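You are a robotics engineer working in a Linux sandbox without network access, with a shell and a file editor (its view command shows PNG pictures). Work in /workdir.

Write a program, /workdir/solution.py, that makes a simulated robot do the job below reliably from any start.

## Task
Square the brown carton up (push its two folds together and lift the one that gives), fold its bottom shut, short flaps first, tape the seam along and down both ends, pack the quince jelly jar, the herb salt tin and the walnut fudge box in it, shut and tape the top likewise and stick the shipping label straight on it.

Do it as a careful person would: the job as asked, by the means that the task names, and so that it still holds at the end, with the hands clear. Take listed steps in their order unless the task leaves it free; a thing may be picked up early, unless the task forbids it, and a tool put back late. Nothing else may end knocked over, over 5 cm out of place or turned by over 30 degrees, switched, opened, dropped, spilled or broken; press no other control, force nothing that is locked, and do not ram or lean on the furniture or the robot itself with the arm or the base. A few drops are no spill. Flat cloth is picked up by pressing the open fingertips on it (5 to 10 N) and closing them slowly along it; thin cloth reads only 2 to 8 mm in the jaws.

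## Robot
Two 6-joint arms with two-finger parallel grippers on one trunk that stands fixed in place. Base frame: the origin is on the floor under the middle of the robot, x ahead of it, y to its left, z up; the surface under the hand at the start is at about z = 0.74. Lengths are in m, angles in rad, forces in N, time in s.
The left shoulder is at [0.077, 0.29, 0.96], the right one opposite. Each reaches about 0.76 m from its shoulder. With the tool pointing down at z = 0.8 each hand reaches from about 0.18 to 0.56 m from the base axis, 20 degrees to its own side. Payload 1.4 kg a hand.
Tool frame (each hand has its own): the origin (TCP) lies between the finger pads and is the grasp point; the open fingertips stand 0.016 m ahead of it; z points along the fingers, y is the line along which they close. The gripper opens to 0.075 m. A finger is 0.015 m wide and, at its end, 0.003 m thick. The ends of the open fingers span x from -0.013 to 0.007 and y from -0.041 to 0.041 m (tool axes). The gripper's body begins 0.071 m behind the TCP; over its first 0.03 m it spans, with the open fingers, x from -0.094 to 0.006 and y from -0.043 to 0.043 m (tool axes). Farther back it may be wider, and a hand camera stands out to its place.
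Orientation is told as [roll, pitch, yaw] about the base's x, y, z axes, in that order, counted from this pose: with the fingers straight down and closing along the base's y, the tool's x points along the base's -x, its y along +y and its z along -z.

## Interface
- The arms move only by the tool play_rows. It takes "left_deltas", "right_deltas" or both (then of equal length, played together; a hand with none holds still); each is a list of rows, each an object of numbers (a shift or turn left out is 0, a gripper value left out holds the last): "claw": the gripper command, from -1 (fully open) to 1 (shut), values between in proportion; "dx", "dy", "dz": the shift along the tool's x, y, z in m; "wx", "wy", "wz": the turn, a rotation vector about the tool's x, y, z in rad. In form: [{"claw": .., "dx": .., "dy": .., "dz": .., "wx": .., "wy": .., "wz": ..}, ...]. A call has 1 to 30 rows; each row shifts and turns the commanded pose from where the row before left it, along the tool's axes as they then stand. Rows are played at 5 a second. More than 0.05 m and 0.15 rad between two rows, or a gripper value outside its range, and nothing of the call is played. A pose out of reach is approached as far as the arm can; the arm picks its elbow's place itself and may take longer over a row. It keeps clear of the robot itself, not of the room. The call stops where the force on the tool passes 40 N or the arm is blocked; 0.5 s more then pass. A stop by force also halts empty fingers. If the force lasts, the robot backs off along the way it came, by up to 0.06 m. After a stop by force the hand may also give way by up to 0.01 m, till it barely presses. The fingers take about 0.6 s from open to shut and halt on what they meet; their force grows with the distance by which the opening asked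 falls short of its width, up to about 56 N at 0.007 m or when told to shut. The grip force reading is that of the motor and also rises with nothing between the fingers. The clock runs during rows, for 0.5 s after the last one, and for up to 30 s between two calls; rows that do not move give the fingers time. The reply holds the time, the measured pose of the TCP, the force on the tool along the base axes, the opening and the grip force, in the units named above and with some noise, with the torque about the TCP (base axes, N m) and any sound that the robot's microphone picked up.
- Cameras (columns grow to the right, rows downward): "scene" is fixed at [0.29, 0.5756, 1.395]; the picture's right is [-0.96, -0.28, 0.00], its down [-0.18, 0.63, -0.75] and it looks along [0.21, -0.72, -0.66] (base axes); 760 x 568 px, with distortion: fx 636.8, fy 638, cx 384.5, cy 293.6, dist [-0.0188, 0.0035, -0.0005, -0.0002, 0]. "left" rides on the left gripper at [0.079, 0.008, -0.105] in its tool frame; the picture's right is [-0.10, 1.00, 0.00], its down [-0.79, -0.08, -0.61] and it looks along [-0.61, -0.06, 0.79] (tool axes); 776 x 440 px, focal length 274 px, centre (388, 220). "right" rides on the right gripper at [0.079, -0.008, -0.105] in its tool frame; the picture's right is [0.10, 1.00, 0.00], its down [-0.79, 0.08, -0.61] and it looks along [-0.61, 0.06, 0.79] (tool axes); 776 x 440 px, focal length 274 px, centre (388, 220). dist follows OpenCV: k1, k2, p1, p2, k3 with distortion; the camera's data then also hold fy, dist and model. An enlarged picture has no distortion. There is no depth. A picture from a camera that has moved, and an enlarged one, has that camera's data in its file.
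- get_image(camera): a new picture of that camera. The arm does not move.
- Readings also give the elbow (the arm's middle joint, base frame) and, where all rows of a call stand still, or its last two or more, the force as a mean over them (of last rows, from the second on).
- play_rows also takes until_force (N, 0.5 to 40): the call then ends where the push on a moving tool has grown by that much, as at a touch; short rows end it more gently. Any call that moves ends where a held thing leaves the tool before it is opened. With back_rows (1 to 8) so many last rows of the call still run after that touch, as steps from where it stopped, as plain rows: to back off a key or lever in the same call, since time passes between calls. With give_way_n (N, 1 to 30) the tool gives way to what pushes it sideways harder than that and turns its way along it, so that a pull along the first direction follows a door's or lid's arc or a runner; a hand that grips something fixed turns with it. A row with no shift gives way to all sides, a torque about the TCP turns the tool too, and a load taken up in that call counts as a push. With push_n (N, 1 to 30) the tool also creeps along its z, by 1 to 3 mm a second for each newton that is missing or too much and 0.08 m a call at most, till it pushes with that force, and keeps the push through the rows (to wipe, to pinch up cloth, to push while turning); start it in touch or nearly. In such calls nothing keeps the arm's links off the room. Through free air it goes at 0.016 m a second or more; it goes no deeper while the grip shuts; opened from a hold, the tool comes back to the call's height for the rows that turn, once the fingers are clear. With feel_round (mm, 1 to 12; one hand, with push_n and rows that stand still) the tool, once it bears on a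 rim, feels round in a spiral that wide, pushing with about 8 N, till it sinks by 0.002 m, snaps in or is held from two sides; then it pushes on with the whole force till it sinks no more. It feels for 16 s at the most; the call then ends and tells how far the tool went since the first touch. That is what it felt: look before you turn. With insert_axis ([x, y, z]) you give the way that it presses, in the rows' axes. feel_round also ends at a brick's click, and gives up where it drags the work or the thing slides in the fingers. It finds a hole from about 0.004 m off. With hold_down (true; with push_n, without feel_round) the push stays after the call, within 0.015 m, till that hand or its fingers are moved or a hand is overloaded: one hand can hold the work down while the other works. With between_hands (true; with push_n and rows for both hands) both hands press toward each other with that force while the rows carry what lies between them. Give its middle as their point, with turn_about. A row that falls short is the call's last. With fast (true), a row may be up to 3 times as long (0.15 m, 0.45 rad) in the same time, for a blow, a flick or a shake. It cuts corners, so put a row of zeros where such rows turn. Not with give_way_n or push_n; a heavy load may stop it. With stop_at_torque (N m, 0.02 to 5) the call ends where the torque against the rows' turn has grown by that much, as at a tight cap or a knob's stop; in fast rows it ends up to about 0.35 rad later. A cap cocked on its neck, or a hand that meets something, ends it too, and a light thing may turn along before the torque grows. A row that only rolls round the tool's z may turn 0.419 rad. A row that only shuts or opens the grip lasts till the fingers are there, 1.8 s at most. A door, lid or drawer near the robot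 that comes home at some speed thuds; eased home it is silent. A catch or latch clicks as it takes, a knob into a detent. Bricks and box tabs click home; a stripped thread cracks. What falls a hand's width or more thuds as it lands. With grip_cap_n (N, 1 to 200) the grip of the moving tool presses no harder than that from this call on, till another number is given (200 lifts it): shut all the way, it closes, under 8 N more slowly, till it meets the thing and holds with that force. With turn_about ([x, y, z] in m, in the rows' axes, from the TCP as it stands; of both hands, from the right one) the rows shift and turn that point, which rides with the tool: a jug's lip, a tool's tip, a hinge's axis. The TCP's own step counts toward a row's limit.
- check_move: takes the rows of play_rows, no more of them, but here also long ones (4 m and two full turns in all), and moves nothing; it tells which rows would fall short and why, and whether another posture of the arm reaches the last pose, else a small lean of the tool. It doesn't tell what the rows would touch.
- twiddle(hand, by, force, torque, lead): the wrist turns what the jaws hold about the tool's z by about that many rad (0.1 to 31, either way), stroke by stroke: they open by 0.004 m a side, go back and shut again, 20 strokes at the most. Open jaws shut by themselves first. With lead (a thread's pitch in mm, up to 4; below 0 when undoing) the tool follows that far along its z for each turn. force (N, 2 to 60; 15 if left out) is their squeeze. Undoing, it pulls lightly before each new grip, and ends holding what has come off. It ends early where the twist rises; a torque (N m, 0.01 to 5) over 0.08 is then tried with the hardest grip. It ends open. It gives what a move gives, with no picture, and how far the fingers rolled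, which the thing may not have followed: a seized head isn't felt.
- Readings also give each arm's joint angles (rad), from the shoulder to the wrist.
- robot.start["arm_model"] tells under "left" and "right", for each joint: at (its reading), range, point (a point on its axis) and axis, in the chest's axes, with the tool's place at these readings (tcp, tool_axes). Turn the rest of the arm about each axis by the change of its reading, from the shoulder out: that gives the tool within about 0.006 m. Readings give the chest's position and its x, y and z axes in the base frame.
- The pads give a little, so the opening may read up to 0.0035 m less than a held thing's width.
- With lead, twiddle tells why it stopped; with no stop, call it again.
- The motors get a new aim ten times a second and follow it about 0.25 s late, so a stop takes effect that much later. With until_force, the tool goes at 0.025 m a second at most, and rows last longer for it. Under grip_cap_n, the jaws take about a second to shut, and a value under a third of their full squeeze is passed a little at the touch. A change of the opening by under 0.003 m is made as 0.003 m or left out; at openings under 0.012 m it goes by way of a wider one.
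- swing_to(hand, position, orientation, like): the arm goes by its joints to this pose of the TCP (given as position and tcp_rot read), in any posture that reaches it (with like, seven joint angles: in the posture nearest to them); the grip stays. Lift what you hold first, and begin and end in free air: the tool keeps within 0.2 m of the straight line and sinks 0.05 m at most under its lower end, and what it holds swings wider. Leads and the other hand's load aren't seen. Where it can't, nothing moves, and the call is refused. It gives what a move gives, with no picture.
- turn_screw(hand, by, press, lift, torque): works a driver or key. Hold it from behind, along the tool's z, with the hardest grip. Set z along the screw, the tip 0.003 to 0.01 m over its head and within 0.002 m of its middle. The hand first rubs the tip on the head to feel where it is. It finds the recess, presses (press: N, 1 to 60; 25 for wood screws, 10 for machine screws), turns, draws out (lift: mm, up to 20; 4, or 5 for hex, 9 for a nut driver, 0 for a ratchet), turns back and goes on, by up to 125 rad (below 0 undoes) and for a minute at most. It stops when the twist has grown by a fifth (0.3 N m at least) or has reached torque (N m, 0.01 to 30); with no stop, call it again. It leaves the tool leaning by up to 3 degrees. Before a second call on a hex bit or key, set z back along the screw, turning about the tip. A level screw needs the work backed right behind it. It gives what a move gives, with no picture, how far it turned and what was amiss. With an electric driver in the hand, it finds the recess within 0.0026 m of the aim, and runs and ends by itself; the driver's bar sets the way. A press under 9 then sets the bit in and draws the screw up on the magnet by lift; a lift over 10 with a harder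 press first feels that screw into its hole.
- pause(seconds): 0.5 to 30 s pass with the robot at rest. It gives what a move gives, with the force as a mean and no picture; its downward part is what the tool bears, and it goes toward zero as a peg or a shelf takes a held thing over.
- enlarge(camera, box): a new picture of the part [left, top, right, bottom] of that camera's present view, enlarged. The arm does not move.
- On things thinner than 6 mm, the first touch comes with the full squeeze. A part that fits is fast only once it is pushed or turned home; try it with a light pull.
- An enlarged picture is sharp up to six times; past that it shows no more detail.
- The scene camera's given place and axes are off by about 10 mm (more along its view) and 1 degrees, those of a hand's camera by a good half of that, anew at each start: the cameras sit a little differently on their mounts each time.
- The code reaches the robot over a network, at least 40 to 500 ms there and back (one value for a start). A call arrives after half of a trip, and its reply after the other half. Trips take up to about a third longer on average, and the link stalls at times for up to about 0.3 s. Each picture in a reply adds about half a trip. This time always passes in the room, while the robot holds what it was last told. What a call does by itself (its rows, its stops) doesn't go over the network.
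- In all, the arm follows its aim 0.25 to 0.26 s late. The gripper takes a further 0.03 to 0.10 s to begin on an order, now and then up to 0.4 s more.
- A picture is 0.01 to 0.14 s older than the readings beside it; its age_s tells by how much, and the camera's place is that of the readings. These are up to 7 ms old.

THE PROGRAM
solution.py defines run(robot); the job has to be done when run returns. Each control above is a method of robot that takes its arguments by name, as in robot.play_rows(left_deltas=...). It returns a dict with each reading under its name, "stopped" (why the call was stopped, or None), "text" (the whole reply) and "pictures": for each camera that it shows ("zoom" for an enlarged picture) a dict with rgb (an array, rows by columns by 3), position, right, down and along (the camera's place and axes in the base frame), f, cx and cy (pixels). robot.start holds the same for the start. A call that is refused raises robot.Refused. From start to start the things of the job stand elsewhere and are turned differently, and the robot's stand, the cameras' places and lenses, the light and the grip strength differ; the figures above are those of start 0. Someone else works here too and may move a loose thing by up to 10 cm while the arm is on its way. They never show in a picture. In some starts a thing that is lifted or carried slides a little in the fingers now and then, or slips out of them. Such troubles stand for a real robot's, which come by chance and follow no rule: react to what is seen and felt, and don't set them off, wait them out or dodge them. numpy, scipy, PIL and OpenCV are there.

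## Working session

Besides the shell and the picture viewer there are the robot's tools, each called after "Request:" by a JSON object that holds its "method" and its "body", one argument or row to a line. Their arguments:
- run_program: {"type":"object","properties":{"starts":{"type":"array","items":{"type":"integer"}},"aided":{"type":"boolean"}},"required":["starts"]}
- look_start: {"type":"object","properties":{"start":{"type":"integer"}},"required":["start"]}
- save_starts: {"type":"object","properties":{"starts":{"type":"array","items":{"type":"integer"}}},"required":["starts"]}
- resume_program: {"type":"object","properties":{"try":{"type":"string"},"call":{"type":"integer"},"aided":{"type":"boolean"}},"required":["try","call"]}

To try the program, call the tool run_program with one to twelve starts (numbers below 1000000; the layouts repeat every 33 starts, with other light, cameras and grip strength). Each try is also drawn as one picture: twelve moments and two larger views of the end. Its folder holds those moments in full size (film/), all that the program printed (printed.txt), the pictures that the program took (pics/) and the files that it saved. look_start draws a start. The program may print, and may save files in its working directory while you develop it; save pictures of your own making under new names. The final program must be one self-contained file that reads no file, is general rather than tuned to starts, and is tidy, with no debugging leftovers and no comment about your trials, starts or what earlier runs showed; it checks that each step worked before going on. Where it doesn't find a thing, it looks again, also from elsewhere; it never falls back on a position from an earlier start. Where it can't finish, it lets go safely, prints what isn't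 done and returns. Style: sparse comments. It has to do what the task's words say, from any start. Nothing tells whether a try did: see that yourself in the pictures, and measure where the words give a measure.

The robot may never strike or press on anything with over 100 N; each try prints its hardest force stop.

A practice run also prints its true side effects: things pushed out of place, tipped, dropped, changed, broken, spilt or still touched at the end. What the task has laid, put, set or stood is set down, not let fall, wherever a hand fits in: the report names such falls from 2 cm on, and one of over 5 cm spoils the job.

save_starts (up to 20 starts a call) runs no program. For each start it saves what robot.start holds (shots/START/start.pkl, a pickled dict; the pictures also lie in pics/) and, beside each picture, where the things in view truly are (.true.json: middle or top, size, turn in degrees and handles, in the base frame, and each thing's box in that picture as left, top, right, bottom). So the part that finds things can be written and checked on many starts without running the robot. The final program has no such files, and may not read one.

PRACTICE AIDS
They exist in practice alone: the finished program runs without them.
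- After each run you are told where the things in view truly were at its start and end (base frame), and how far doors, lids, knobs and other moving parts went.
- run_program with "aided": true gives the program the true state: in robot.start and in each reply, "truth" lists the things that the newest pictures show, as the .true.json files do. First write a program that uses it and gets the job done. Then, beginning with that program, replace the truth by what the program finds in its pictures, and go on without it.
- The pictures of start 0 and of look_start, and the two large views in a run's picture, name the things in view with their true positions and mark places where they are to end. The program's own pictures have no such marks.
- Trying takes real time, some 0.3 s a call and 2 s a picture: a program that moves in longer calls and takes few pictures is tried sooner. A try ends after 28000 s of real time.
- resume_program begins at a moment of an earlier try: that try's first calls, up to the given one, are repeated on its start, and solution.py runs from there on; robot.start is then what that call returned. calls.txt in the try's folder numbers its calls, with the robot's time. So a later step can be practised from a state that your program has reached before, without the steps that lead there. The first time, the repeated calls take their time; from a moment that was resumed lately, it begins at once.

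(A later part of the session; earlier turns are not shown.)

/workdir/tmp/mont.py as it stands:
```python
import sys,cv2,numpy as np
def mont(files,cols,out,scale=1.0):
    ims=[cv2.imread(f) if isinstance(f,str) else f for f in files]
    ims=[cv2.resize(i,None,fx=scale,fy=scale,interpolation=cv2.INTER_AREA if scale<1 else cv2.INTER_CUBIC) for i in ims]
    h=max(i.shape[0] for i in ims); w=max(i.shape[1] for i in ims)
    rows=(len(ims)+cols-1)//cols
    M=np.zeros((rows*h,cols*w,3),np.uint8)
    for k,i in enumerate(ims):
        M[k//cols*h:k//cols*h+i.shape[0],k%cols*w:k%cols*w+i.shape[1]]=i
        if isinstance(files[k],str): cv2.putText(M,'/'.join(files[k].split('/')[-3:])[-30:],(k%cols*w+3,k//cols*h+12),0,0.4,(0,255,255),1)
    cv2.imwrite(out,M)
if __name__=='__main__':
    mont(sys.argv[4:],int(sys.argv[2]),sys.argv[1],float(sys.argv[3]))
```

```bash
cd /workdir; head -n 8 runs/004_start3/printed.txt | cut -c1-400; cat runs/004_start3/calls.txt | head -5; cat shots/0/pics/000_left.true.json | head -c 600
```

```text
/workdir/runs/004_start3 ['.link', 'solution.py', 'printed.txt', 'pics'] 2
start 0.0 [0.298, -0.15, 0.976] [0.01, 0.0, 0.004] [-0.2, 0.1, -0.3] 0.075 None ['scene', 'right', 'left'] 16
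fwd .1 1.7 [0.399, -0.1475, 0.9773] [0.017, -0.026, -0.005] [-4.5, -1.1, -3.4] 0.075 None [] 16
time: 1.7
left_position: [0.3118, 0.1132, 0.9768]
left_tcp_rot: [-0.012, 0.002, -0.01]
left_force: [-0.2, 0.0, 0.0]
left_moment: [0.01, 0.01, 0.01]
1 1.7 s play_rows
2 2.6 s play_rows
3 3.5 s play_rows
4 4.4 s play_rows
5 5.3 s play_rows
{"time_s": 0.0, "things": [{"name": "brown carton", "centre": [0.514, -0.099, 0.742], "size": [0.21, 0.106, 0.004], "yaw": -78.0, "tilt": 0, "foot_top_z": [0.74, 0.743], "box": [230, 206, 342, 257]}, {"name": "quince jelly jar", "centre": [0.47, 0.096, 0.777], "size": [0.054, 0.054, 0.075], "yaw": -117.0, "tilt": 0, "foot_top_z": [0.74, 0.815], "box": [363, 206, 401, 264]}, {"name": "brown carton inside", "top": [0.468, -0.109, 0.816], "size": [0.198, 0.133], "yaw": -78.0}, {"name": "herb salt tin", "centre": [0.494, 0.234, 0.77], "size": [0.052, 0.052, 0.06], "yaw": -77.0, "tilt": 0, "foot_to
```

```bash
cd /workdir; mkdir -p dev; cat > dev/kin.py <<'E'
import numpy as np
from scipy.spatial.transform import Rotation
SIDE = {'left': -1.0, 'right': 1.0}
LO = np.array([-2.583, -1.536, 0.035, -1.536, 0.035, -2.059])
HI = np.array([3.019, 2.059, 3.054, 1.536, 3.107, 2.059])
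UPPER, FORE, BEND, WRIST = 0.264, 0.2523, 0.2402, 0.0737
TIP = np.array([0.0442, 0.0, 0.1665])
DOWN = np.diag([-1.0, 1.0, -1.0])
def rx(a):
    c, s = np.cos(a), np.sin(a); return np.array([[1, 0, 0], [0, c, -s], [0, s, c]])
def ry(a):
    c, s = np.cos(a), np.sin(a); return np.array([[c, 0, s], [0, 1, 0], [-s, 0, c]])
def rz(a):
    c, s = np.cos(a), np.sin(a); return np.array([[c, -s, 0], [s, c, 0], [0, 0, 1]])
def rotv(v): return Rotation.from_rotvec(v).as_matrix()
def logr(R): return Rotation.from_matrix(R).as_rotvec()
def pose(R, p):
    T = np.eye(4); T[:3, :3] = R; T[:3, 3] = p; return T
def inv(T): return pose(T[:3, :3].T, -T[:3, :3].T @ T[:3, 3])
def rpy(r): return rz(r[2]) @ ry(r[1]) @ rx(r[0]) @ DOWN
def chain(hand, q):
    s = SIDE[hand]
    H = rz(s * q[0]); base = np.array([0.06, -0.3 * s, 0.96])
    sh = base + H[:, 0] * 0.02
    el = sh + H @ ry(q[1])[:, 2] * UPPER
    wr = el + H @ ry(q[1] + q[2] - BEND)[:, 2] * FORE
    F = H @ ry(q[1] + q[2] + q[3])
    p6 = wr + F[:, 2] * WRIST
    R = F @ rx(s * (q[4] - np.pi / 2)) @ rz(s * q[5])
    axes = np.array([[0, 0, s], H[:, 1], H[:, 1], H[:, 1], s * F[:, 0], s * R[:, 2]])
    return pose(R, p6 + R @ TIP), np.array([base, sh, el, wr, p6, p6]), axes
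def fk(hand, q): return chain(hand, q)[0]
def jac(hand, q):
    T, pts, ax = chain(hand, q)
    return np.vstack([np.cross(ax, T[:3, 3] - pts).T, ax.T])
def ik(hand, T):
    s = SIDE[hand]; R = T[:3, :3]
    d = T[:3, 3] - R @ TIP - np.array([0.06, -0.3 * s, 0.96])
    psi = np.arctan2(d[1], d[0])
    Q = rz(-psi) @ R
    a = np.arcsin(np.clip(-Q[1, 2], -1, 1)); th = np.arctan2(Q[0, 2], Q[2, 2])
    if th < -0.8: th += 2 * np.pi
    M = rx(-a) @ ry(-th) @ Q
    r = np.hypot(d[0], d[1]) - 0.02 - WRIST * np.sin(th); z = d[2] - WRIST * np.cos(th)
    L = np.hypot(r, z)
    b = np.arccos(np.clip((L * L - UPPER ** 2 - FORE ** 2) / (2 * UPPER * FORE), -1, 1))
    q2 = np.arctan2(r, z) - np.arctan2(FORE * np.sin(b), UPPER + FORE * np.cos(b))
    q = np.array([s * psi, q2, b + BEND, th - q2 - b - BEND, s * a + np.pi / 2, s * np.arctan2(M[1, 0], M[0, 0])])
    margin = min((q - LO).min(), (HI - q).min(), (UPPER + FORE - L) * 10)
    return q, margin
E
cat > tmp/t1.py <<'E'
import sys; sys.path.insert(0,'/workdir/dev')
from kin import *
import pickle,json,cv2
np.set_printoptions(precision=4,suppress=True,linewidth=200)
from mont import mont
ims=[]
for s in range(0,33,4):
    d=pickle.load(open(f'/workdir/shots/{s}/start.pkl','rb'))
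    for h in ['left','right']:
        q=np.delete(d['arm_model'][h]['at'],2)
        T=fk(h,q); Tm=pose(rpy(d[h+'_tcp_rot']),d[h+'_position'])
        p=d['pictures'][h]
        C=pose(np.c_[p['right'],p['down'],p['along']],p['position'])
        X=inv(Tm)@C
        print(s,h,(T[:3,3]-Tm[:3,3])*1000,logr(T[:3,:3]@Tm[:3,:3].T),np.abs(ik(h,T)[0]-q).max().round(6),X[:3,3],logr(X[:3,:3]))
    T={}
    for c in ['scene','left','right']:
        for t in json.load(open(f'/workdir/shots/{s}/pics/000_{c}.true.json'))['things']: T[t['name']]=t
    if 'brown carton' not in T: continue
    c=T['brown carton']; B=pose(rz(np.radians(c['yaw'])),c['centre'])
    P=np.array([[-.105,-.125,.003],[-.105,.125,.003],[.25,.125,.007],[.25,-.125,.007]])
    P=P@B[:3,:3].T+B[:3,3]
    p=d['pictures']['right']; im=p['rgb'][:,:,::-1].copy()
    X=(P-p['position'])@np.c_[p['right'],p['down'],p['along']]
    uv=X[:,:2]/X[:,2:]*p['f']+[p['cx'],p['cy']]
    cv2.polylines(im,[uv.astype(np.int32)],True,(0,255,0),1)
    ims.append(im)
mont(ims,3,'/workdir/tmp/a.png',0.8)
E
cd tmp; python3 t1.py
```

```text
0 left [-0.1997  0.1133  0.2445] [-0.0003  0.0005 -0.0002] 0.0 [ 0.0785  0.0071 -0.1055] [-0.4959 -0.5471  1.6017]
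0 right [-0.0357  0.2549  0.0725] [-0.0008 -0.0011  0.0005] 0.0 [ 0.0803 -0.0082 -0.1044] [-0.5337 -0.4849  1.4147]
4 left [-0.2946  0.1026  0.2612] [ 0.0004  0.0004 -0.0007] 0.0 [ 0.0787  0.0088 -0.1055] [-0.4962 -0.5459  1.6047]
4 right [0.0027 0.0878 0.178 ] [ 0.0002 -0.0011  0.0018] 0.0 [ 0.0788 -0.0092 -0.1044] [-0.5347 -0.4829  1.4156]
8 left [-0.2361  0.1212  0.071 ] [ 0.0005 -0.0005  0.001 ] 0.0 [ 0.0782  0.0074 -0.1054] [-0.4966 -0.5462  1.6012]
8 right [-0.2083  0.2011  0.0112] [-0.0001  0.0002 -0.0003] 0.0 [ 0.0799 -0.0088 -0.1045] [-0.5324 -0.4831  1.4163]
12 left [-0.3177  0.267   0.2352] [-0.0006 -0.0002 -0.0004] 0.0 [ 0.0795  0.0085 -0.1052] [-0.4958 -0.5495  1.6015]
12 right [-0.0917  0.0977 -0.0008] [0.0005 0.0004 0.0003] 0.0 [ 0.0782 -0.0075 -0.1047] [-0.533  -0.4841  1.4154]
16 left [-0.329   0.2999  0.16  ] [ 0.0008 -0.0004 -0.0003] 0.0 [ 0.0799  0.007  -0.1054] [-0.496  -0.5467  1.6047]
16 right [-0.1399  0.1302  0.2357] [-0.001  -0.0005 -0.0001] 0.0 [ 0.08   -0.0067 -0.1046] [-0.5321 -0.4844  1.4177]
20 left [-0.3896  0.1337  0.0654] [-0.001  -0.0007 -0.0009] 0.0 [ 0.08    0.0081 -0.1052] [-0.4955 -0.5483  1.6024]
20 right [-0.1017  0.3722  0.2434] [-0.0001 -0.0008 -0.0006] 0.0 [ 0.0786 -0.0063 -0.1045] [-0.5336 -0.4839  1.4161]
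24 left [-0.0577  0.0729  0.0396] [-0.001   0.     -0.0007] 0.0 [ 0.0797  0.0075 -0.1053] [-0.4959 -0.5496  1.6009]
24 right [-0.1005  0.1749  0.0596] [ 0.     -0.0012  0.0001] 0.0 [ 0.0797 -0.0063 -0.1046] [-0.5349 -0.4858  1.4144]
28 left [-0.2641  0.1317  0.081 ] [-0.0001  0.0002  0.0003] 0.0 [ 0.0784  0.0072 -0.1052] [-0.4961 -0.5468  1.6025]
28 right [-0.0083  0.0472  0.1353] [-0.     -0.0001  0.0003] 0.0 [ 0.0801 -0.0081 -0.1046] [-0.5335 -0.4831  1.4163]
32 left [-0.2763  0.1675  0.1103] [-0.0008 -0.0003  0.0013] 0.0 [ 0.0784  0.0079 -0.1052] [-0.4976 -0.5479  1.6004]
32 right [0.0125 0.3116 0.1409] [-0.0009 -0.0002  0.0012] 0.0 [ 0.0795 -0.0086 -0.1046] [-0.5343 -0.484   1.4145]
```

View /workdir/tmp/a.png

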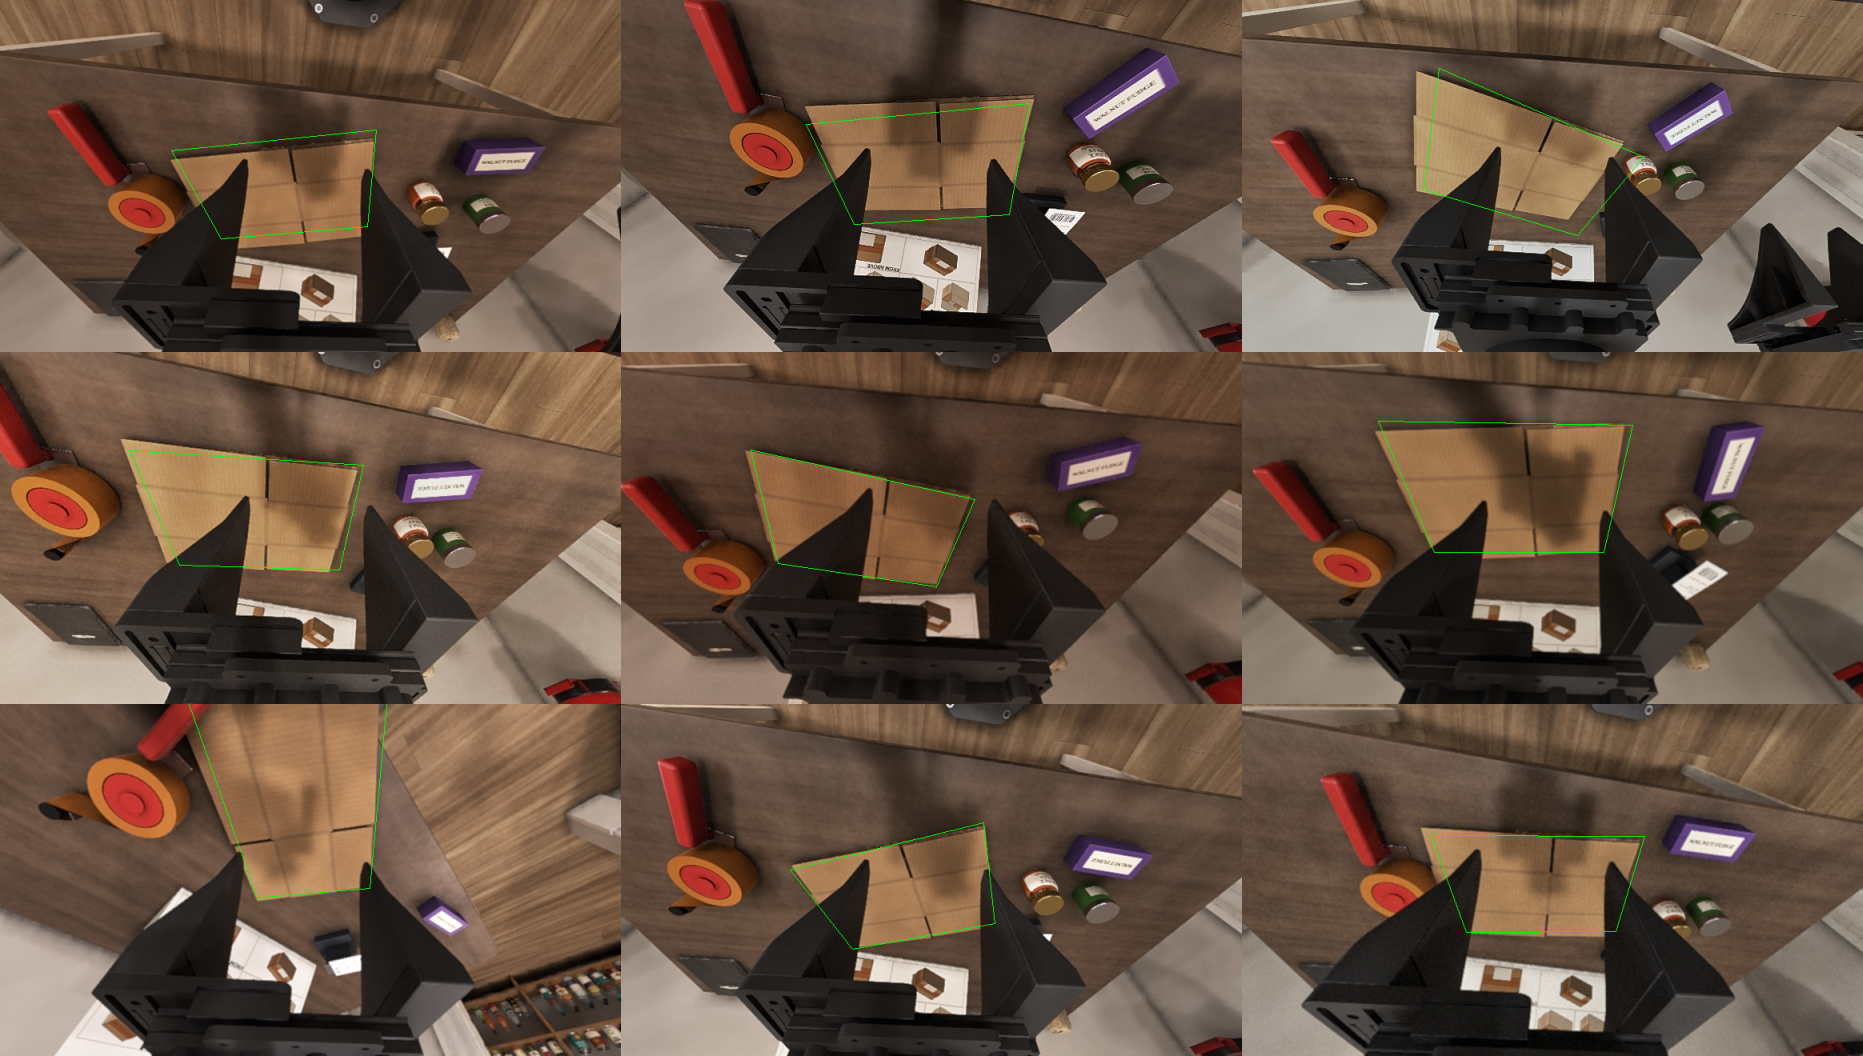

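```bash
cd /workdir; cat > dev/mot.py <<'E'
import numpy as np, pickle, os
from kin import *
np.set_printoptions(precision=4,suppress=True,linewidth=220)
HANDS=('left','right')
def between(A,B,t):
    return pose(A[:3,:3]@rotv(logr(A[:3,:3].T@B[:3,:3])*t), A[:3,3]+(B[:3,3]-A[:3,3])*t)
def gap(A,B): return np.linalg.norm(A[:3,3]-B[:3,3]), np.linalg.norm(logr(A[:3,:3].T@B[:3,:3]))
def tool(z,x,p):
    z=np.array(z,float); z/=np.linalg.norm(z); x=np.array(x,float); x=x-z*(x@z); x/=np.linalg.norm(x)
    return pose(np.c_[x,np.cross(z,x),z],p)
class Rig:
    def __init__(s,robot):
        s.robot=robot; s.n=0; s.log=[]
        s.last=robot.start; s.truth={}
        s.note(robot.start)
        s.cmd={h:s.read(h) for h in HANDS} if 'left_position' in robot.start else {}
    def note(s,r):
        for t in r.get('truth',[]): s.truth[t['name']]=t
        if 'left_position' in r: s.last=r
    def call(s,name,**k):
        r=getattr(s.robot,name)(**k); s.n+=1; s.note(r); return r
    def read(s,h): return pose(rpy(s.last[h+'_tcp_rot']),s.last[h+'_position'])
    def q(s,h): return np.delete(s.last[h+'_joint angles'],2)
    def rec(s,tag):
        s.log.append(dict(n=s.n,tag=tag,cmd={h:s.cmd[h].copy() for h in HANDS},r={k:v for k,v in s.last.items() if k not in('pictures','text','truth','arm_model')}))
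    def play(s,paths,claws={},**opt):
        n=max(len(p) for p in paths.values())
        for a in range(0,n,30):
            rows={}
            for h,p in paths.items():
                out=[]
                for i in range(a,min(n,a+30)):
                    T=p[min(i,len(p)-1)]
                    D=inv(s.cmd[h])@T; s.cmd[h]=T
                    row=dict(zip(('dx','dy','dz','wx','wy','wz'),map(float,np.r_[D[:3,3],logr(D[:3,:3])])))
                    if h in claws: row['claw']=float(claws[h])
                    out.append(row)
                rows[h+'_deltas']=out
            r=s.call('play_rows',**rows,**opt)
            s.rec('play')
            if r['stopped']:
                print('STOP',s.n,r['stopped'])
                for h in paths: s.cmd[h]=s.read(h)
                return r['stopped']
    def line(s,h,goals,v=0.04,w=0.12):
        out=[]; A=s.cmd[h]
        for B in goals:
            d,a=gap(A,B); n=max(1,int(np.ceil(max(d/v,a/w))))
            out+=[between(A,B,(i+1)/n) for i in range(n)]; A=B
        return out
    def jline(s,h,B,v=0.045,w=0.14):
        qa,_=ik(h,s.cmd[h]); qb,m=ik(h,B)
        assert m>0,(h,qb,m)
        n=2
        while True:
            P=[s.cmd[h]]+[fk(h,qa+(qb-qa)*(i+1)/n) for i in range(n)]
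            g=np.array([gap(a,b) for a,b in zip(P,P[1:])])
            if g[:,0].max()<v and g[:,1].max()<w: return P[1:]
            n+=1
    def move(s,v=0.04,w=0.12,claws={},opt={},**goals):
        paths={h:s.line(h,g if isinstance(g,list) else [g],v,w) for h,g in goals.items()}
        for h,p in paths.items():
            m=min(ik(h,T)[1] for T in p)
            if m<0: print('UNREACHABLE',h,m,ik(h,p[-1])[0])
        return s.play(paths,claws,**opt)
    def jmove(s,claws={},**goals):
        return s.play({h:s.jline(h,g) for h,g in goals.items()},claws)
    def grip(s,h,c,**opt): return s.play({h:[s.cmd[h]]},{h:c},**opt)
    def pic(s,cam):
        r=s.call('get_image',camera=cam); p=r['pictures'][cam]; return p
    def zoom(s,cam,box):
        return s.call('enlarge',camera=cam,box=[int(b) for b in box])['pictures']['zoom']
    def show(s,tag,hands=HANDS):
        o=f'[{s.n}] {tag} t={s.last["time"]}'
        for h in hands:
            T=s.read(h); C=s.cmd[h]
            o+=f' | {h[0]} p={T[:3,3]} e={np.round((T[:3,3]-C[:3,3])*1000,1)} er={np.round(np.degrees(logr(T[:3,:3]@C[:3,:3].T)),1)} F={s.last[h+"_force"]} w={s.last[h+"_width"]}'
        print(o)
    def save(s,name='log'):
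        pickle.dump(s.log,open(name+'.pkl','wb'))
    def mark(s,name):
        d={k:v for k,v in s.__dict__.items() if k not in('robot','log','last')}
        d['last']={k:v for k,v in s.last.items() if k!='pictures'}
        pickle.dump(d,open(f'mark_{name}.pkl','wb')); print('MARK',name,'call',s.n)
    def load(s,path):
        s.__dict__.update(pickle.load(open(path,'rb')))
E
cat > solution.py <<'E'
import sys; sys.path.insert(0,'/workdir/dev')
from mot import *
def run(robot):
    g=Rig(robot); rng=np.random.default_rng(1)
    c=g.truth['brown carton']; B=pose(rz(np.radians(c['yaw'])),c['centre'])
    mid=(B@[0.072,0,0,1])[:3]
    pics=[]
    g.rec('start')
    g.play({h:[g.cmd[h]]*2 for h in HANDS})
    park={'left':pose(rz(0.3)@DOWN,[0.27,0.42,1.0]),'right':pose(rz(-0.3)@DOWN,[0.27,-0.5,1.0])}
    for h,o in (('right','left'),('left','right')):
        g.jmove(**{o:park[o]})
        k=0
        while k<24:
            p=mid+rng.uniform([-.25,-.2,.12],[.1,.35,.33])
            cam=p+np.array([0,0,.1])
            yaw=rng.uniform(-1.9,1.9)+np.arctan2(p[1]+.3*SIDE[h],p[0]-.06)
            R=rz(yaw)@ry(rng.uniform(-1.0,0.5))@rx(rng.uniform(-.6,.6))@DOWN
            T=pose(R,p); q,m=ik(h,T)
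            C=T@[.079,0,-.105,1]; al=R@[-.61,0,.79]; d=mid-C[:3]; dist=np.linalg.norm(d)
            up=R@[.79,0,.61]
            ang=np.arctan2(d@up,d@al)
            if m<0.1 or p[0]<.25 or C[0]<0.2 or C[2]<.9 or not(0.05<ang<0.4) or abs(d@R[:,1])/dist>.4 or dist<.28 or dist>.5 or R[2,2]>-0.4: continue
            if (T@[-.1,0,-.07,1])[0]>.58: continue
            hi=T.copy(); 
            g.jmove(**{h:T}); g.play({h:[T]*2})
            pc=g.pic(h); pics.append((h,g.n,pc,g.log[-1])); k+=1
            g.show('v',[h])
    pickle.dump((pics,g.truth,robot.start['pictures']),open('pics.pkl','wb')); g.save()
E
```

```text
(no output)
```

Request:
{"method": "run_program", "body": {
  "starts": [3],
  "aided": true
}}

```text
start 3: the program ran to its end; ended at 211 s after 147 calls; force stops 0; side effects: none; picture: runs/005_start3/film.png
truly, at the start (base frame, m): brown carton middle [0.445, -0.167, 0.742], turned -90.0 degrees; quince jelly jar middle [0.446, 0.01, 0.777], turned -90.0 degrees; brown carton inside top [0.398, -0.167, 0.816], turned -90.0 degrees; herb salt tin middle [0.446, 0.11, 0.77], turned -90.0 degrees; walnut fudge box middle [0.317, 0.093, 0.758], turned 64.0 degrees; shipping label middle [0.559, 0.05, 0.815], turned -90.0 degrees; brown carton left bottom flap middle [0.359, -0.135, 0.748], turned to 0.0 degrees (shut 90.0, open 0.0); brown carton front bottom flap middle [0.355, -0.167, 0.742], turned to 0.0 degrees (shut 90.0, open 0.0); brown carton left wall middle [0.445, -0.135, 0.748], turned to 2.0 degrees (shut 90.0, open 0.0); brown carton back bottom flap middle [0.355, -0.312, 0.751], turned to 0.0 degrees (shut 90.0, open 0.0); brown carton right bottom flap middle [0.359, -0.345, 0.744], turned to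 -0.0 degrees (shut 90.0, open 0.0); brown carton back wall middle [0.445, -0.312, 0.751], turned to 178.0 degrees (shut 90.0, open 0.0); brown carton left top flap middle [0.532, -0.135, 0.748], turned to 0.0 degrees (shut 90.0, open 0.0); brown carton front top flap middle [0.536, -0.167, 0.742], turned to 0.0 degrees (shut 90.0, open 0.0); brown carton right wall middle [0.445, -0.345, 0.744], turned to 2.0 degrees (shut 90.0, open 0.0); label stand middle [0.589, 0.05, 0.777], turned -90.0 degrees
truly, at the end (base frame, m): brown carton middle [0.445, -0.167, 0.742], turned -90.0 degrees; quince jelly jar middle [0.446, 0.01, 0.777], turned -90.0 degrees; brown carton inside top [0.398, -0.167, 0.816], turned -90.0 degrees; walnut fudge box middle [0.317, 0.093, 0.758], turned 64.0 degrees; shipping label middle [0.559, 0.05, 0.815], turned -90.0 degrees; brown carton left bottom flap middle [0.359, -0.135, 0.748], turned to 0.0 degrees (shut 90.0, open 0.0); brown carton front bottom flap middle [0.355, -0.167, 0.742], turned to 0.0 degrees (shut 90.0, open 0.0); brown carton left wall middle [0.445, -0.135, 0.748], turned to 2.0 degrees (shut 90.0, open 0.0); brown carton back bottom flap middle [0.355, -0.312, 0.751], turned to 0.0 degrees (shut 90.0, open 0.0); brown carton left top flap middle [0.532, -0.135, 0.748], turned to 0.0 degrees (shut 90.0, open 0.0); brown carton front top flap middle [0.536, -0.167, 0.742], turned to 0.0 degrees (shut 90.0, open 0.0); brown carton back wall middle [0.445, -0.312, 0.751], turned to 178.0 degrees (shut 90.0, open 0.0); brown carton right bottom flap middle [0.359, -0.345, 0.744], turned to -0.0 degrees (shut 90.0, open 0.0); brown carton right wall middle [0.445, -0.345, 0.744], turned to 2.0 degrees (shut 90.0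, open 0.0); brown carton back top flap middle [0.535, -0.312, 0.751], turned to 0.0 degrees (shut 90.0, open 0.0); red tape gun middle [0.464, -0.54, 0.769], turned 0.0 degrees
truly, parts that move: brown carton left bottom flap turns from 90 (shut) to 0 (open) degrees: 0 at the start, 0 to 0 on the way, 0 at the end; brown carton front bottom flap turns from 90 (shut) to 0 (open) degrees: 0 at the start, 0 to 0 on the way, 0 at the end; brown carton left wall turns from 90 (shut) to 0 (open) degrees: 2 at the start, 2 to 2 on the way, 2 at the end; brown carton back bottom flap turns from 90 (shut) to 0 (open) degrees: 0 at the start, 0 to 0 on the way, 0 at the end; brown carton right bottom flap turns from 90 (shut) to 0 (open) degrees: -0 at the start, -0 to -0 on the way, -0 at the end; brown carton back wall turns from 90 (shut) to 0 (open) degrees: 178 at the start, 178 to 178 on the way, 178 at the end; brown carton left top flap turns from 90 (shut) to 0 (open) degrees: 0 at the start, 0 to 0 on the way, 0 at the end; brown carton front top flap turns from 90 (shut) to 0 (open) degrees: 0 at the start, 0 to 0 on the way, 0 at the end
.8] F=[-4.9, 2.6, -3.2] w=0.075
[84] v t=126.7 | l p=[ 0.3952 -0.0941  0.8991] e=[-3.9  3.6  1.3] er=[ 0.1  0.8 -0.7] F=[-2.7, 3.4, -0.1] w=0.075
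[87] v t=130.1 | l p=[ 0.5439 -0.0696  0.9406] e=[0.7 1.9 7.7] er=[-0.2 -0.7  1. ] F=[-7.4, 5.2, -1.1] w=0.075
[90] v t=134.2 | l p=[0.4641 0.0534 0.9599] e=[ 4.3 -0.5 -9.2] er=[ 1.  -0.8 -0.6] F=[7.5, -3.2, 2.3] w=0.075
[93] v t=138.6 | l p=[0.4676 0.0237 0.9863] e=[-0.3  2.4 -8.1] er=[0.4 1.9 0.5] F=[5.0, -2.9, 1.0] w=0.075
[96] v t=142.0 | l p=[ 0.4087 -0.101   0.9004] e=[-1.4 -0.7 12.6] er=[-0.7  0.  -1. ] F=[0.0, -0.2, 1.4] w=0.075
[99] v t=145.5 | l p=[ 0.3373 -0.1167  0.928 ] e=[-2.4  0.6  3.9] er=[-1.5  0.5  0.3] F=[-2.0, 6.0, -1.4] w=0.075
[102] v t=148.5 | l p=[0.3335 0.0419 0.9291] e=[-2.1 -0.6 -4.3] er=[0.9 0.5 0.3] F=[1.0, -3.7, 0.4] w=0.075
[105] v t=153.8 | l p=[ 0.3821 -0.107   0.8885] e=[-3.8  3.6  3.2] er=[ 0.8 -0.4 -0.6] F=[-4.8, 4.3, -0.7] w=0.075
[108] v t=158.8 | l p=[0.3588 0.0453 0.8811] e=[-2.   0.9 -5.7] er=[1.4 1.  0.3] F=[2.8, -1.7, -0.6] w=0.075
[111] v t=164.5 | l p=[0.3273 0.0088 0.9623] e=[ -2.7   1.5 -10.3] er=[ 0.2  1.7 -0.5] F=[-0.9, 0.4, -2.2] w=0.075
[114] v t=169.1 | l p=[ 0.3714 -0.1475  0.8753] e=[-5.3  5.1  5.6] er=[0.2 1.  0.1] F=[-6.3, 5.5, -1.4] w=0.075
[117] v t=173.3 | l p=[ 0.3114 -0.2182  0.9797] e=[-0.2  1.6 -6.8] er=[ 0.1  0.4 -0.5] F=[-1.5, 3.2, -2.3] w=0.075
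[120] v t=178.7 | l p=[ 0.4263 -0.0072  0.9062] e=[-1.2  1.6 -9.7] er=[1.1 1.  0.7] F=[5.0, -3.5, 0.1] w=0.075
[123] v t=181.6 | l p=[0.388  0.0032 0.9262] e=[-1.  -0.7 -6.6] er=[ 1.1  0.5 -0.3] F=[2.7, -3.6, 0.8] w=0.075
[126] v t=185.1 | l p=[0.3766 0.0628 0.9487] e=[-3.7 -1.   2.2] er=[-1.  -0.4 -1. ] F=[-5.6, 1.7, -2.4] w=0.075
[129] v t=188.8 | l p=[0.3297 0.0273 0.8912] e=[ 1.8  2.1 -4.7] er=[1.1 1.  0.9] F=[2.9, -1.2, 0.4] w=0.075
[132] v t=191.7 | l p=[ 0.304  -0.1053  0.9566] e=[-4.3  1.5  5. ] er=[-1.  -0.5 -0.7] F=[-3.8, 3.5, -2.0] w=0.075
[135] v t=195.8 | l p=[ 0.4414 -0.1491  0.9632] e=[-1.1  1.7  7. ] er=[-1.4  0.3  0.3] F=[-4.2, 6.5, -2.9] w=0.075
[138] v t=200.4 | l p=[ 0.4018 -0.0936  0.9077] e=[ -2.1   3.1 -12.5] er=[ 1.8  0.5 -0.4] F=[0.4, -2.1, -1.1] w=0.075
[141] v t=203.5 | l p=[0.2897 0.0213 0.9181] e=[-4.3  1.3 -5.8] er=[1.4 0.8 0.3] F=[3.5, -2.6, 0.4] w=0.075
[144] v t=207.4 | l p=[ 0.2928 -0.0235  0.8949] e=[-6.9  6.5 -0.5] er=[ 0.7  0.8 -0.5] F=[-3.0, 3.8, -0.7] w=0.075
[147] v t=210.4 | l p=[ 0.3392 -0.1351  0.9077] e=[2.1 0.9 6.4] er=[-0.6 -0.9  0.7] F=[-6.2, 6.5, -1.1] w=0.075
```

```bash
cd /workdir; ls runs/005_start3/pics | head -12; python3 tmp/mont.py tmp/a.png 4 0.6 $(ls runs/005_start3/pics/*_right.png | sed -n 2,17p)
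cat > tmp/t2.py <<'E'
import sys; sys.path.insert(0,'/workdir/dev')
from mot import *
L=pickle.load(open('/workdir/runs/005_start3/log.pkl','rb'))
for h in HANDS:
    E=[];TA=[];Q=[];D=[]
    prev=None
    for l in L:
        r=l['r']; q=np.delete(r[h+'_joint angles'],2); qc,m=ik(h,l['cmd'][h])
        J=jac(h,q); tau=J.T@np.r_[r[h+'_force'],r[h+'_moment']]
        if prev is not None and np.abs(qc-prev).max()>0.01: d=np.sign(qc-prev); moved=True
        elif prev is not None and moved:
            E.append(q-qc);TA.append(tau);Q.append(q);D.append(d); moved=False
        else: moved=False
        prev=qc
    E=np.array(E);TA=np.array(TA);D=np.array(D)
    print(h,len(E))
    for j in range(6):
        A=np.c_[E[:,j],np.ones(len(E))]; c=np.linalg.lstsq(A,TA[:,j],rcond=None)[0]
        A2=np.c_[D[:,j],np.ones(len(E))]; c2=np.linalg.lstsq(A2,E[:,j],rcond=None)[0]
        print(j,'kp,bias',c,'res',np.std(TA[:,j]-A@c).round(3),'std e',E[:,j].std().round(4),'e~dir',c2,np.std(E[:,j]-A2@c2).round(4))
E
python3 tmp/t2.py
```

```text
000_left.json
000_left.png
000_right.json
000_right.png
000_scene.json
000_scene.png
006_right.json
006_right.png
010_right.json
010_right.png
013_right.json
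013_right.png
left 25
0 kp,bias [17.3511  0.1041] res 0.494 std e 0.0045 e~dir [-0.0035  0.0017] 0.0029
1 kp,bias [-19.4476   0.2083] res 0.626 std e 0.0208 e~dir [-0.0199 -0.0051] 0.0062
2 kp,bias [86.1474 -0.5455] res 0.84 std e 0.0156 e~dir [-0.0139  0.0106] 0.0072
3 kp,bias [-30.2598   0.2963] res 1.149 std e 0.014 e~dir [-0.013  -0.0024] 0.0054
4 kp,bias [ 2.15   -0.0129] res 0.153 std e 0.0123 e~dir [-0.0114  0.0007] 0.0045
5 kp,bias [ 8.28   -0.0194] res 0.155 std e 0.0101 e~dir [-0.0098  0.0003] 0.0026
right 25
0 kp,bias [10.5441  0.0186] res 0.35 std e 0.0063 e~dir [-0.0054  0.0008] 0.0033
1 kp,bias [-17.5605   0.0655] res 0.311 std e 0.0161 e~dir [-0.0152  0.0004] 0.0052
2 kp,bias [70.3477  0.1116] res 0.629 std e 0.0158 e~dir [-0.0148  0.0003] 0.0058
3 kp,bias [-32.6238   0.1071] res 0.761 std e 0.0125 e~dir [-0.0105  0.0017] 0.0069
4 kp,bias [1.5638 0.0155] res 0.12 std e 0.0117 e~dir [-0.0112 -0.0006] 0.0036
5 kp,bias [ 0.0613 -0.0695] res 0.128 std e 0.0081 e~dir [-0.0071  0.0024] 0.0039
```

View /workdir/tmp/a.png

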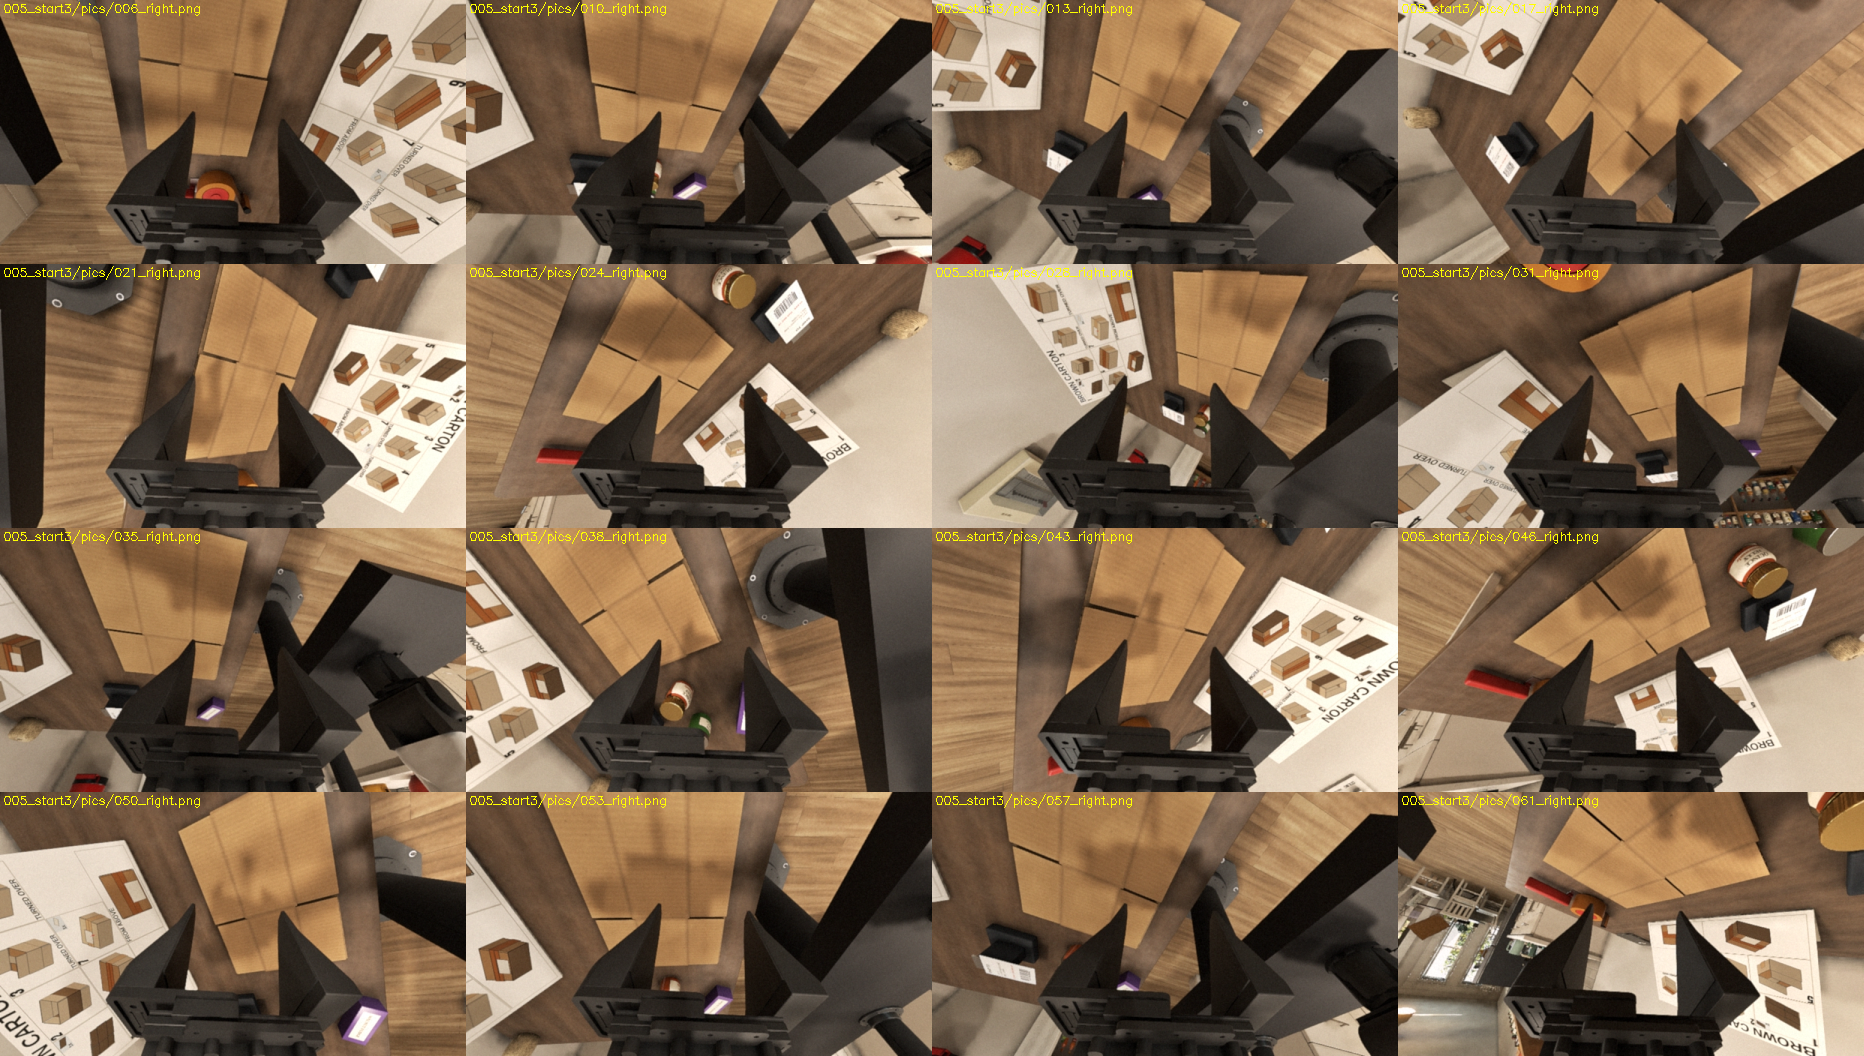

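```bash
cd /workdir; cat > tmp/t2.py <<'E'
import sys; sys.path.insert(0,'/workdir/dev')
from mot import *
L=pickle.load(open('/workdir/runs/005_start3/log.pkl','rb'))
for h in HANDS:
  for lam in [0,0.03,0.1,0.2]:
    A=[];b=[];prev=None;moved=False
    for l in L:
        r=l['r']; q=np.delete(r[h+'_joint angles'],2); qc,m=ik(h,l['cmd'][h])
        if prev is not None and np.abs(qc-prev).max()>0.01: d=np.sign(qc-prev);moved=True
        elif prev is not None and moved:
            J=jac(h,q); P=np.linalg.solve(J@J.T+lam**2*np.eye(6),J)
            A.append(np.c_[P*(q-qc),P]); b.append(np.r_[r[h+'_force'],r[h+'_moment']]); moved=False
        prev=qc
    A=np.array(A);b=np.array(b)
    for nm,sl in (('F',slice(0,3)),('M',slice(3,6))):
        AA=A[:,sl].reshape(-1,12);bb=b[:,sl].ravel()
        c=np.linalg.lstsq(AA,bb,rcond=None)[0]
        print(h,lam,nm,c.round(2),'res',np.std(AA@c-bb).round(3),'of',bb.std().round(3))
E
python3 tmp/t2.py
```

```text
left 0 F [ 23.66  32.31  19.24  -9.94   9.48 -11.29   0.17   0.25  -0.05   0.1    0.12  -0.1 ] res 1.331 of 3.286
left 0 M [ 4.49  0.34 -0.15  1.63  3.47  3.74 -0.18 -0.04  0.    0.03  0.07 -0.01] res 0.034 of 0.059
left 0.03 F [ 24.16  32.9   24.06  -9.8    9.14 -10.97   0.17   0.24  -0.08   0.08   0.14  -0.1 ] res 1.317 of 3.286
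left 0.03 M [ 4.4   0.34 -0.13  1.75  3.47  3.85 -0.17 -0.04  0.01  0.04  0.06 -0.01] res 0.034 of 0.059
left 0.1 F [ 29.69  37.35  57.34  -4.38  14.28 -15.22  -1.56   0.72   0.25   0.51   0.81   1.56] res 1.521 of 3.286
left 0.1 M [ 3.33  0.59  0.11  2.62  3.69  3.56 -0.05 -0.04 -0.09 -0.04  0.03 -0.01] res 0.033 of 0.059
left 0.2 F [ 46.49  49.64 142.39   6.49  23.83 -26.9   -3.93   1.43   0.55   1.12   1.72   4.07] res 1.758 of 3.286
left 0.2 M [ 3.6   0.25  2.89  3.63  4.04  4.6   0.   -0.04 -0.17 -0.01  0.01 -0.  ] res 0.032 of 0.059
right 0 F [20.45 34.07 21.64  6.36 -6.26 -3.33  2.09  0.37  0.44  0.36 -0.16 -2.12] res 0.931 of 2.417
right 0 M [-2.61  0.98  0.18  3.01  3.68  2.33 -0.03 -0.02 -0.08 -0.06  0.02 -0.01] res 0.026 of 0.052
right 0.03 F [20.92 34.93 23.13  6.49 -6.54 -3.46  2.1   0.38  0.45  0.37 -0.16 -2.13] res 0.95 of 2.417
right 0.03 M [-2.43  1.01  0.17  3.1   3.63  2.33 -0.03 -0.02 -0.09 -0.07  0.01 -0.02] res 0.025 of 0.052
right 0.1 F [25.45 41.26 38.27  7.1  -9.82 -4.09  1.75  0.4   0.54  0.39 -0.05 -1.83] res 1.069 of 2.417
right 0.1 M [-1.94  1.38 -0.24  3.86  3.47  2.49 -0.02 -0.02 -0.15 -0.08  0.01 -0.02] res 0.025 of 0.052
right 0.2 F [ 38.18  57.14  86.05   9.5  -17.76  -4.07  -0.78   0.32   0.59   0.3    0.54   0.68] res 1.189 of 2.417
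right 0.2 M [-1.04  1.97 -2.4   5.71  3.63  3.56 -0.02 -0.   -0.15 -0.03  0.   -0.02] res 0.025 of 0.052
```

```bash
cd /workdir; cat > tmp/ba.py <<'E'
import sys; sys.path.insert(0,'/workdir/dev')
from mot import *
import cv2, scipy.sparse as sp
from scipy.sparse.linalg import spsolve
def camT(p): return pose(np.c_[p['right'],p['down'],p['along']],p['position'])
def ortho(T):
    u,_,v=np.linalg.svd(T[:3,:3]); return pose(u@v,T[:3,3])
def run(d):
    pics,truth,st=pickle.load(open(d+'/pics.pkl','rb'))
    masks={}
    for h in HANDS:
        S=np.array([p[2]['rgb'].mean(2) for p in pics if p[0]==h])
        m=(np.percentile(S,85,axis=0)<75).astype(np.uint8); m[:150]=0
        masks[h]=255*(1-cv2.dilate(m,np.ones((13,13))))
    sift=cv2.SIFT_create(2500,contrastThreshold=0.01)
    K=[];D=[];C=[]
    for h,n,p,l in pics:
        g=cv2.cvtColor(p['rgb'],cv2.COLOR_RGB2GRAY)
        k,de=sift.detectAndCompute(g,masks[h]); de=np.sqrt(de/de.sum(1,keepdims=True))
        uv=np.array([x.pt for x in k])+0.25
        K.append(np.c_[(uv-[p['cx'],p['cy']])/p['f'],np.ones(len(uv))]); D.append(de); C.append(ortho(camT(p)))
    N=len(pics); par={}
    def find(a):
        while par.setdefault(a,a)!=a: a=par[a]
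        return a
    for i in range(N):
        for j in range(i):
            S=D[i]@D[j].T; o=np.argpartition(-S,1,axis=1)[:,:2]; r=np.arange(len(S))
            d1=np.sqrt(np.maximum(2-2*S[r,o[:,0]],0));d2=np.sqrt(np.maximum(2-2*S[r,o[:,1]],0))
            a=np.where((d1<.75*d2)&(S.argmax(0)[o[:,0]]==r))[0]; b=o[a,0]
            if len(a)<12: continue
            u=K[i][a]@C[i][:3,:3].T; v=K[j][b]@C[j][:3,:3].T; t=C[j][:3,3]-C[i][:3,3]
            u/=np.linalg.norm(u,axis=1)[:,None]; v/=np.linalg.norm(v,axis=1)[:,None]
            ok=np.abs(np.cross(u,v)@t)/np.linalg.norm(t)<.15; a=a[ok];b=b[ok]
            if len(a)<12: continue
            E,m=cv2.findEssentialMat(K[i][a,:2],K[j][b,:2],np.eye(3),cv2.RANSAC,.999,1.2/274)
            if m is None or m.sum()<12: continue
            for x,y in zip(a[m[:,0]>0],b[m[:,0]>0]): par[find((i,x))]=find((j,y))
    tr={}
    for a in list(par): tr.setdefault(find(a),[]).append(a)
    tr=[t for t in tr.values() if len(t)>=3 and len({a[0] for a in t})==len(t)]
    X=[];ob=[]
    for t in tr:
        A=np.zeros((3,3));b=np.zeros(3)
        for i,x in t:
            u=C[i][:3,:3]@K[i][x];u/=np.linalg.norm(u);P=np.eye(3)-np.outer(u,u);A+=P;b+=P@C[i][:3,3]
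        if np.linalg.eigvalsh(A)[0]<.004: continue
        x3=np.linalg.solve(A,b)
        if min((x3-C[i][:3,3])@C[i][:3,2] for i,_ in t)<.08: continue
        ob+=[(i,len(X),*K[i][x][:2]) for i,x in t]; X.append(x3)
    X=np.array(X);ob=np.array(ob);ci=ob[:,0].astype(int);pi=ob[:,1].astype(int);uv=ob[:,2:]
    C0=np.array(C);C=C0.copy(); print(len(X),len(ob),np.bincount(ci))
    for it,sc in enumerate([20,20,10,10,5,5,3,3,2,2,1,1,1,.7,.7,.7,.7,.7]):
        R=C[ci,:3,:3];Y=np.einsum('nji,nj->ni',R,X[pi]-C[ci,:3,3]);Y[:,2]=np.maximum(Y[:,2],.03)
        r=(Y[:,:2]/Y[:,2:]-uv)*274; e=np.linalg.norm(r,axis=1); w=np.sqrt(1/(1+(e/sc)**2)**1.5)
        P=np.zeros((len(r),2,3));P[:,0,0]=P[:,1,1]=1/Y[:,2];P[:,:,2]=-Y[:,:2]/Y[:,2:]**2;P*=274*w[:,None,None]
        JX=P@R.transpose(0,2,1);JR=np.cross(P,Y[:,None,:])
        rows=np.repeat(np.arange(2*len(r)),9)
        cols=np.concatenate([6*ci[:,None]+np.arange(6),6*N+3*pi[:,None]+np.arange(3)],1);cols=np.repeat(cols[:,None],2,1).ravel()
        J=sp.csr_matrix((np.concatenate([-JX,JR,JX],2).ravel(),(rows,cols)),shape=(2*len(r),6*N+3*len(X)))
        pw=np.r_[np.tile([50.]*3+[10.]*3,N),np.ones(3*len(X))*2]**2
        p0=np.r_[np.concatenate([np.r_[C[i,:3,3]-C0[i,:3,3],logr(C0[i,:3,:3].T@C[i,:3,:3])] for i in range(N)]),np.zeros(3*len(X))]
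        H=(J.T@J+sp.diags(pw)).tocsc()
        dx=spsolve(H,-(J.T@(r*w[:,None]).ravel()+pw*p0))
        for i in range(N): C[i,:3,3]+=dx[6*i:6*i+3];C[i,:3,:3]=C[i,:3,:3]@rotv(dx[6*i+3:6*i+6])
        X+=dx[6*N:].reshape(-1,3)
    print(np.median(e),(e<1.5).mean(),np.bincount(ci[e<1.5]))
    pickle.dump((C,X,ci,pi,uv,e),open(d+'/ba.pkl','wb'))
    for i in range(N):
        h,n,p,l=pics[i]; T=pose(rpy(l['r'][h+'_tcp_rot']),l['r'][h+'_position'])
        Tt=C[i]@inv(C0[i])@T
        if i%3==0: print(h,n,((Tt[:3,3]-T[:3,3])*1000).round(1),np.degrees(logr(Tt[:3,:3]@T[:3,:3].T)).round(1),'tool',(T[:3,:3].T@(Tt[:3,3]-T[:3,3])*1000).round(1),np.degrees(logr(T[:3,:3].T@Tt[:3,:3])).round(1))
if __name__=='__main__': run(sys.argv[1])
E
time python3 tmp/ba.py runs/005_start3
```

```text
1454 7529 [186  35 153 150 275 140 203  75  81 115 267 124 192  74  50 145 100  76 208  76  82 118 191 181 350 103 271 158 131 187 319 124  85 116  63 187 130  85 200 358 111 264 195  72 232 182 143 166]
0.32859092456385863 0.8447336963740204 [159  31 115 112 235 113 172  58  69  84 240  97 148  60  41 116  88  58 175  58  61  95 153 143 312  88 247 139 107 165 290  97  66 101  50 143 110  67 179 333  91 233 174  61 205 153 123 145]
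right 5 [-12.5   6.1   5.4] [ 1.  -0.4  3.4] tool [  6.6 -12.3  -5.3] [ 0.1  1.2 -3.4]
right 14 [-2.8 11.9  7.5] [-1.8  1.5  2.7] tool [-8.1 -6.7 -9.7] [-0.7 -0.5 -3.4]
right 23 [-3.9  1.8 12.2] [-1.8 -1.   2.7] tool [ -4.3  -2.4 -11.9] [ 0.5 -0.1 -3.3]
right 32 [2.5 6.2 3.3] [0.7 2.1 2.8] tool [-5.8  0.9 -4.6] [-1.6  0.1 -3.2]
right 41 [-0.3  1.9  3.5] [0.9 2.1 2.8] tool [-0.6  0.1 -3.9] [-1.6 -0.6 -3.3]
right 50 [-11.8   6.8   0.8] [-0.   4.   1.3] tool [ 9.6 -6.3 -7.4] [ 1.7  1.9 -3.4]
right 59 [-19.4   2.2  -0.2] [-0.2 -4.1  2.1] tool [ 15.1 -12.2  -1.5] [-2.  -1.5 -3.9]
right 68 [ 1.6 10.7  3.6] [0.3 2.8 2.3] tool [-7.6 -4.7 -7. ] [-1.4 -1.3 -3.1]
left 78 [ 2.2 -0.2 -1.3] [ 0.8 -0.9 -1. ] tool [0.2 1.6 2. ] [-0.4  0.3  1.5]
left 87 [  2.1 -10.6  -5.5] [ 1.4 -0.  -0.5] tool [-4.6  1.2 11.2] [0.8 1.  0.8]
left 96 [ 2.5 -3.5 -4.1] [ 1.2 -0.6 -0.9] tool [-1.5 -0.3  5.8] [-0.3  0.5  1.5]
left 105 [ 1.6  2.5 -9.4] [ 2.  -0.4 -1.3] tool [0.5 5.6 8.1] [-1.7  0.2  1.8]
left 114 [ 0.2 -2.  -8.9] [ 1.8 -0.5 -0.7] tool [2.9 1.9 8.5] [-1.   1.5  0.9]
left 123 [ 4.3 -4.3 -3.1] [ 1.5 -0.3 -0.8] tool [-1.6  3.   5.9] [0.2 1.3 1.2]
left 132 [-0.3 -2.4 -5.7] [ 1.6 -0.9 -1. ] tool [1.  0.4 6.1] [-0.7  1.6  1.2]
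left 141 [ 2.5 -0.8 -3.7] [ 1.9 -0.5 -1.2] tool [1.4 3.2 2.9] [0.1 2.1 0.9]
real	1m15.319s
user	1m46.954s
sys	0m2.636s
```

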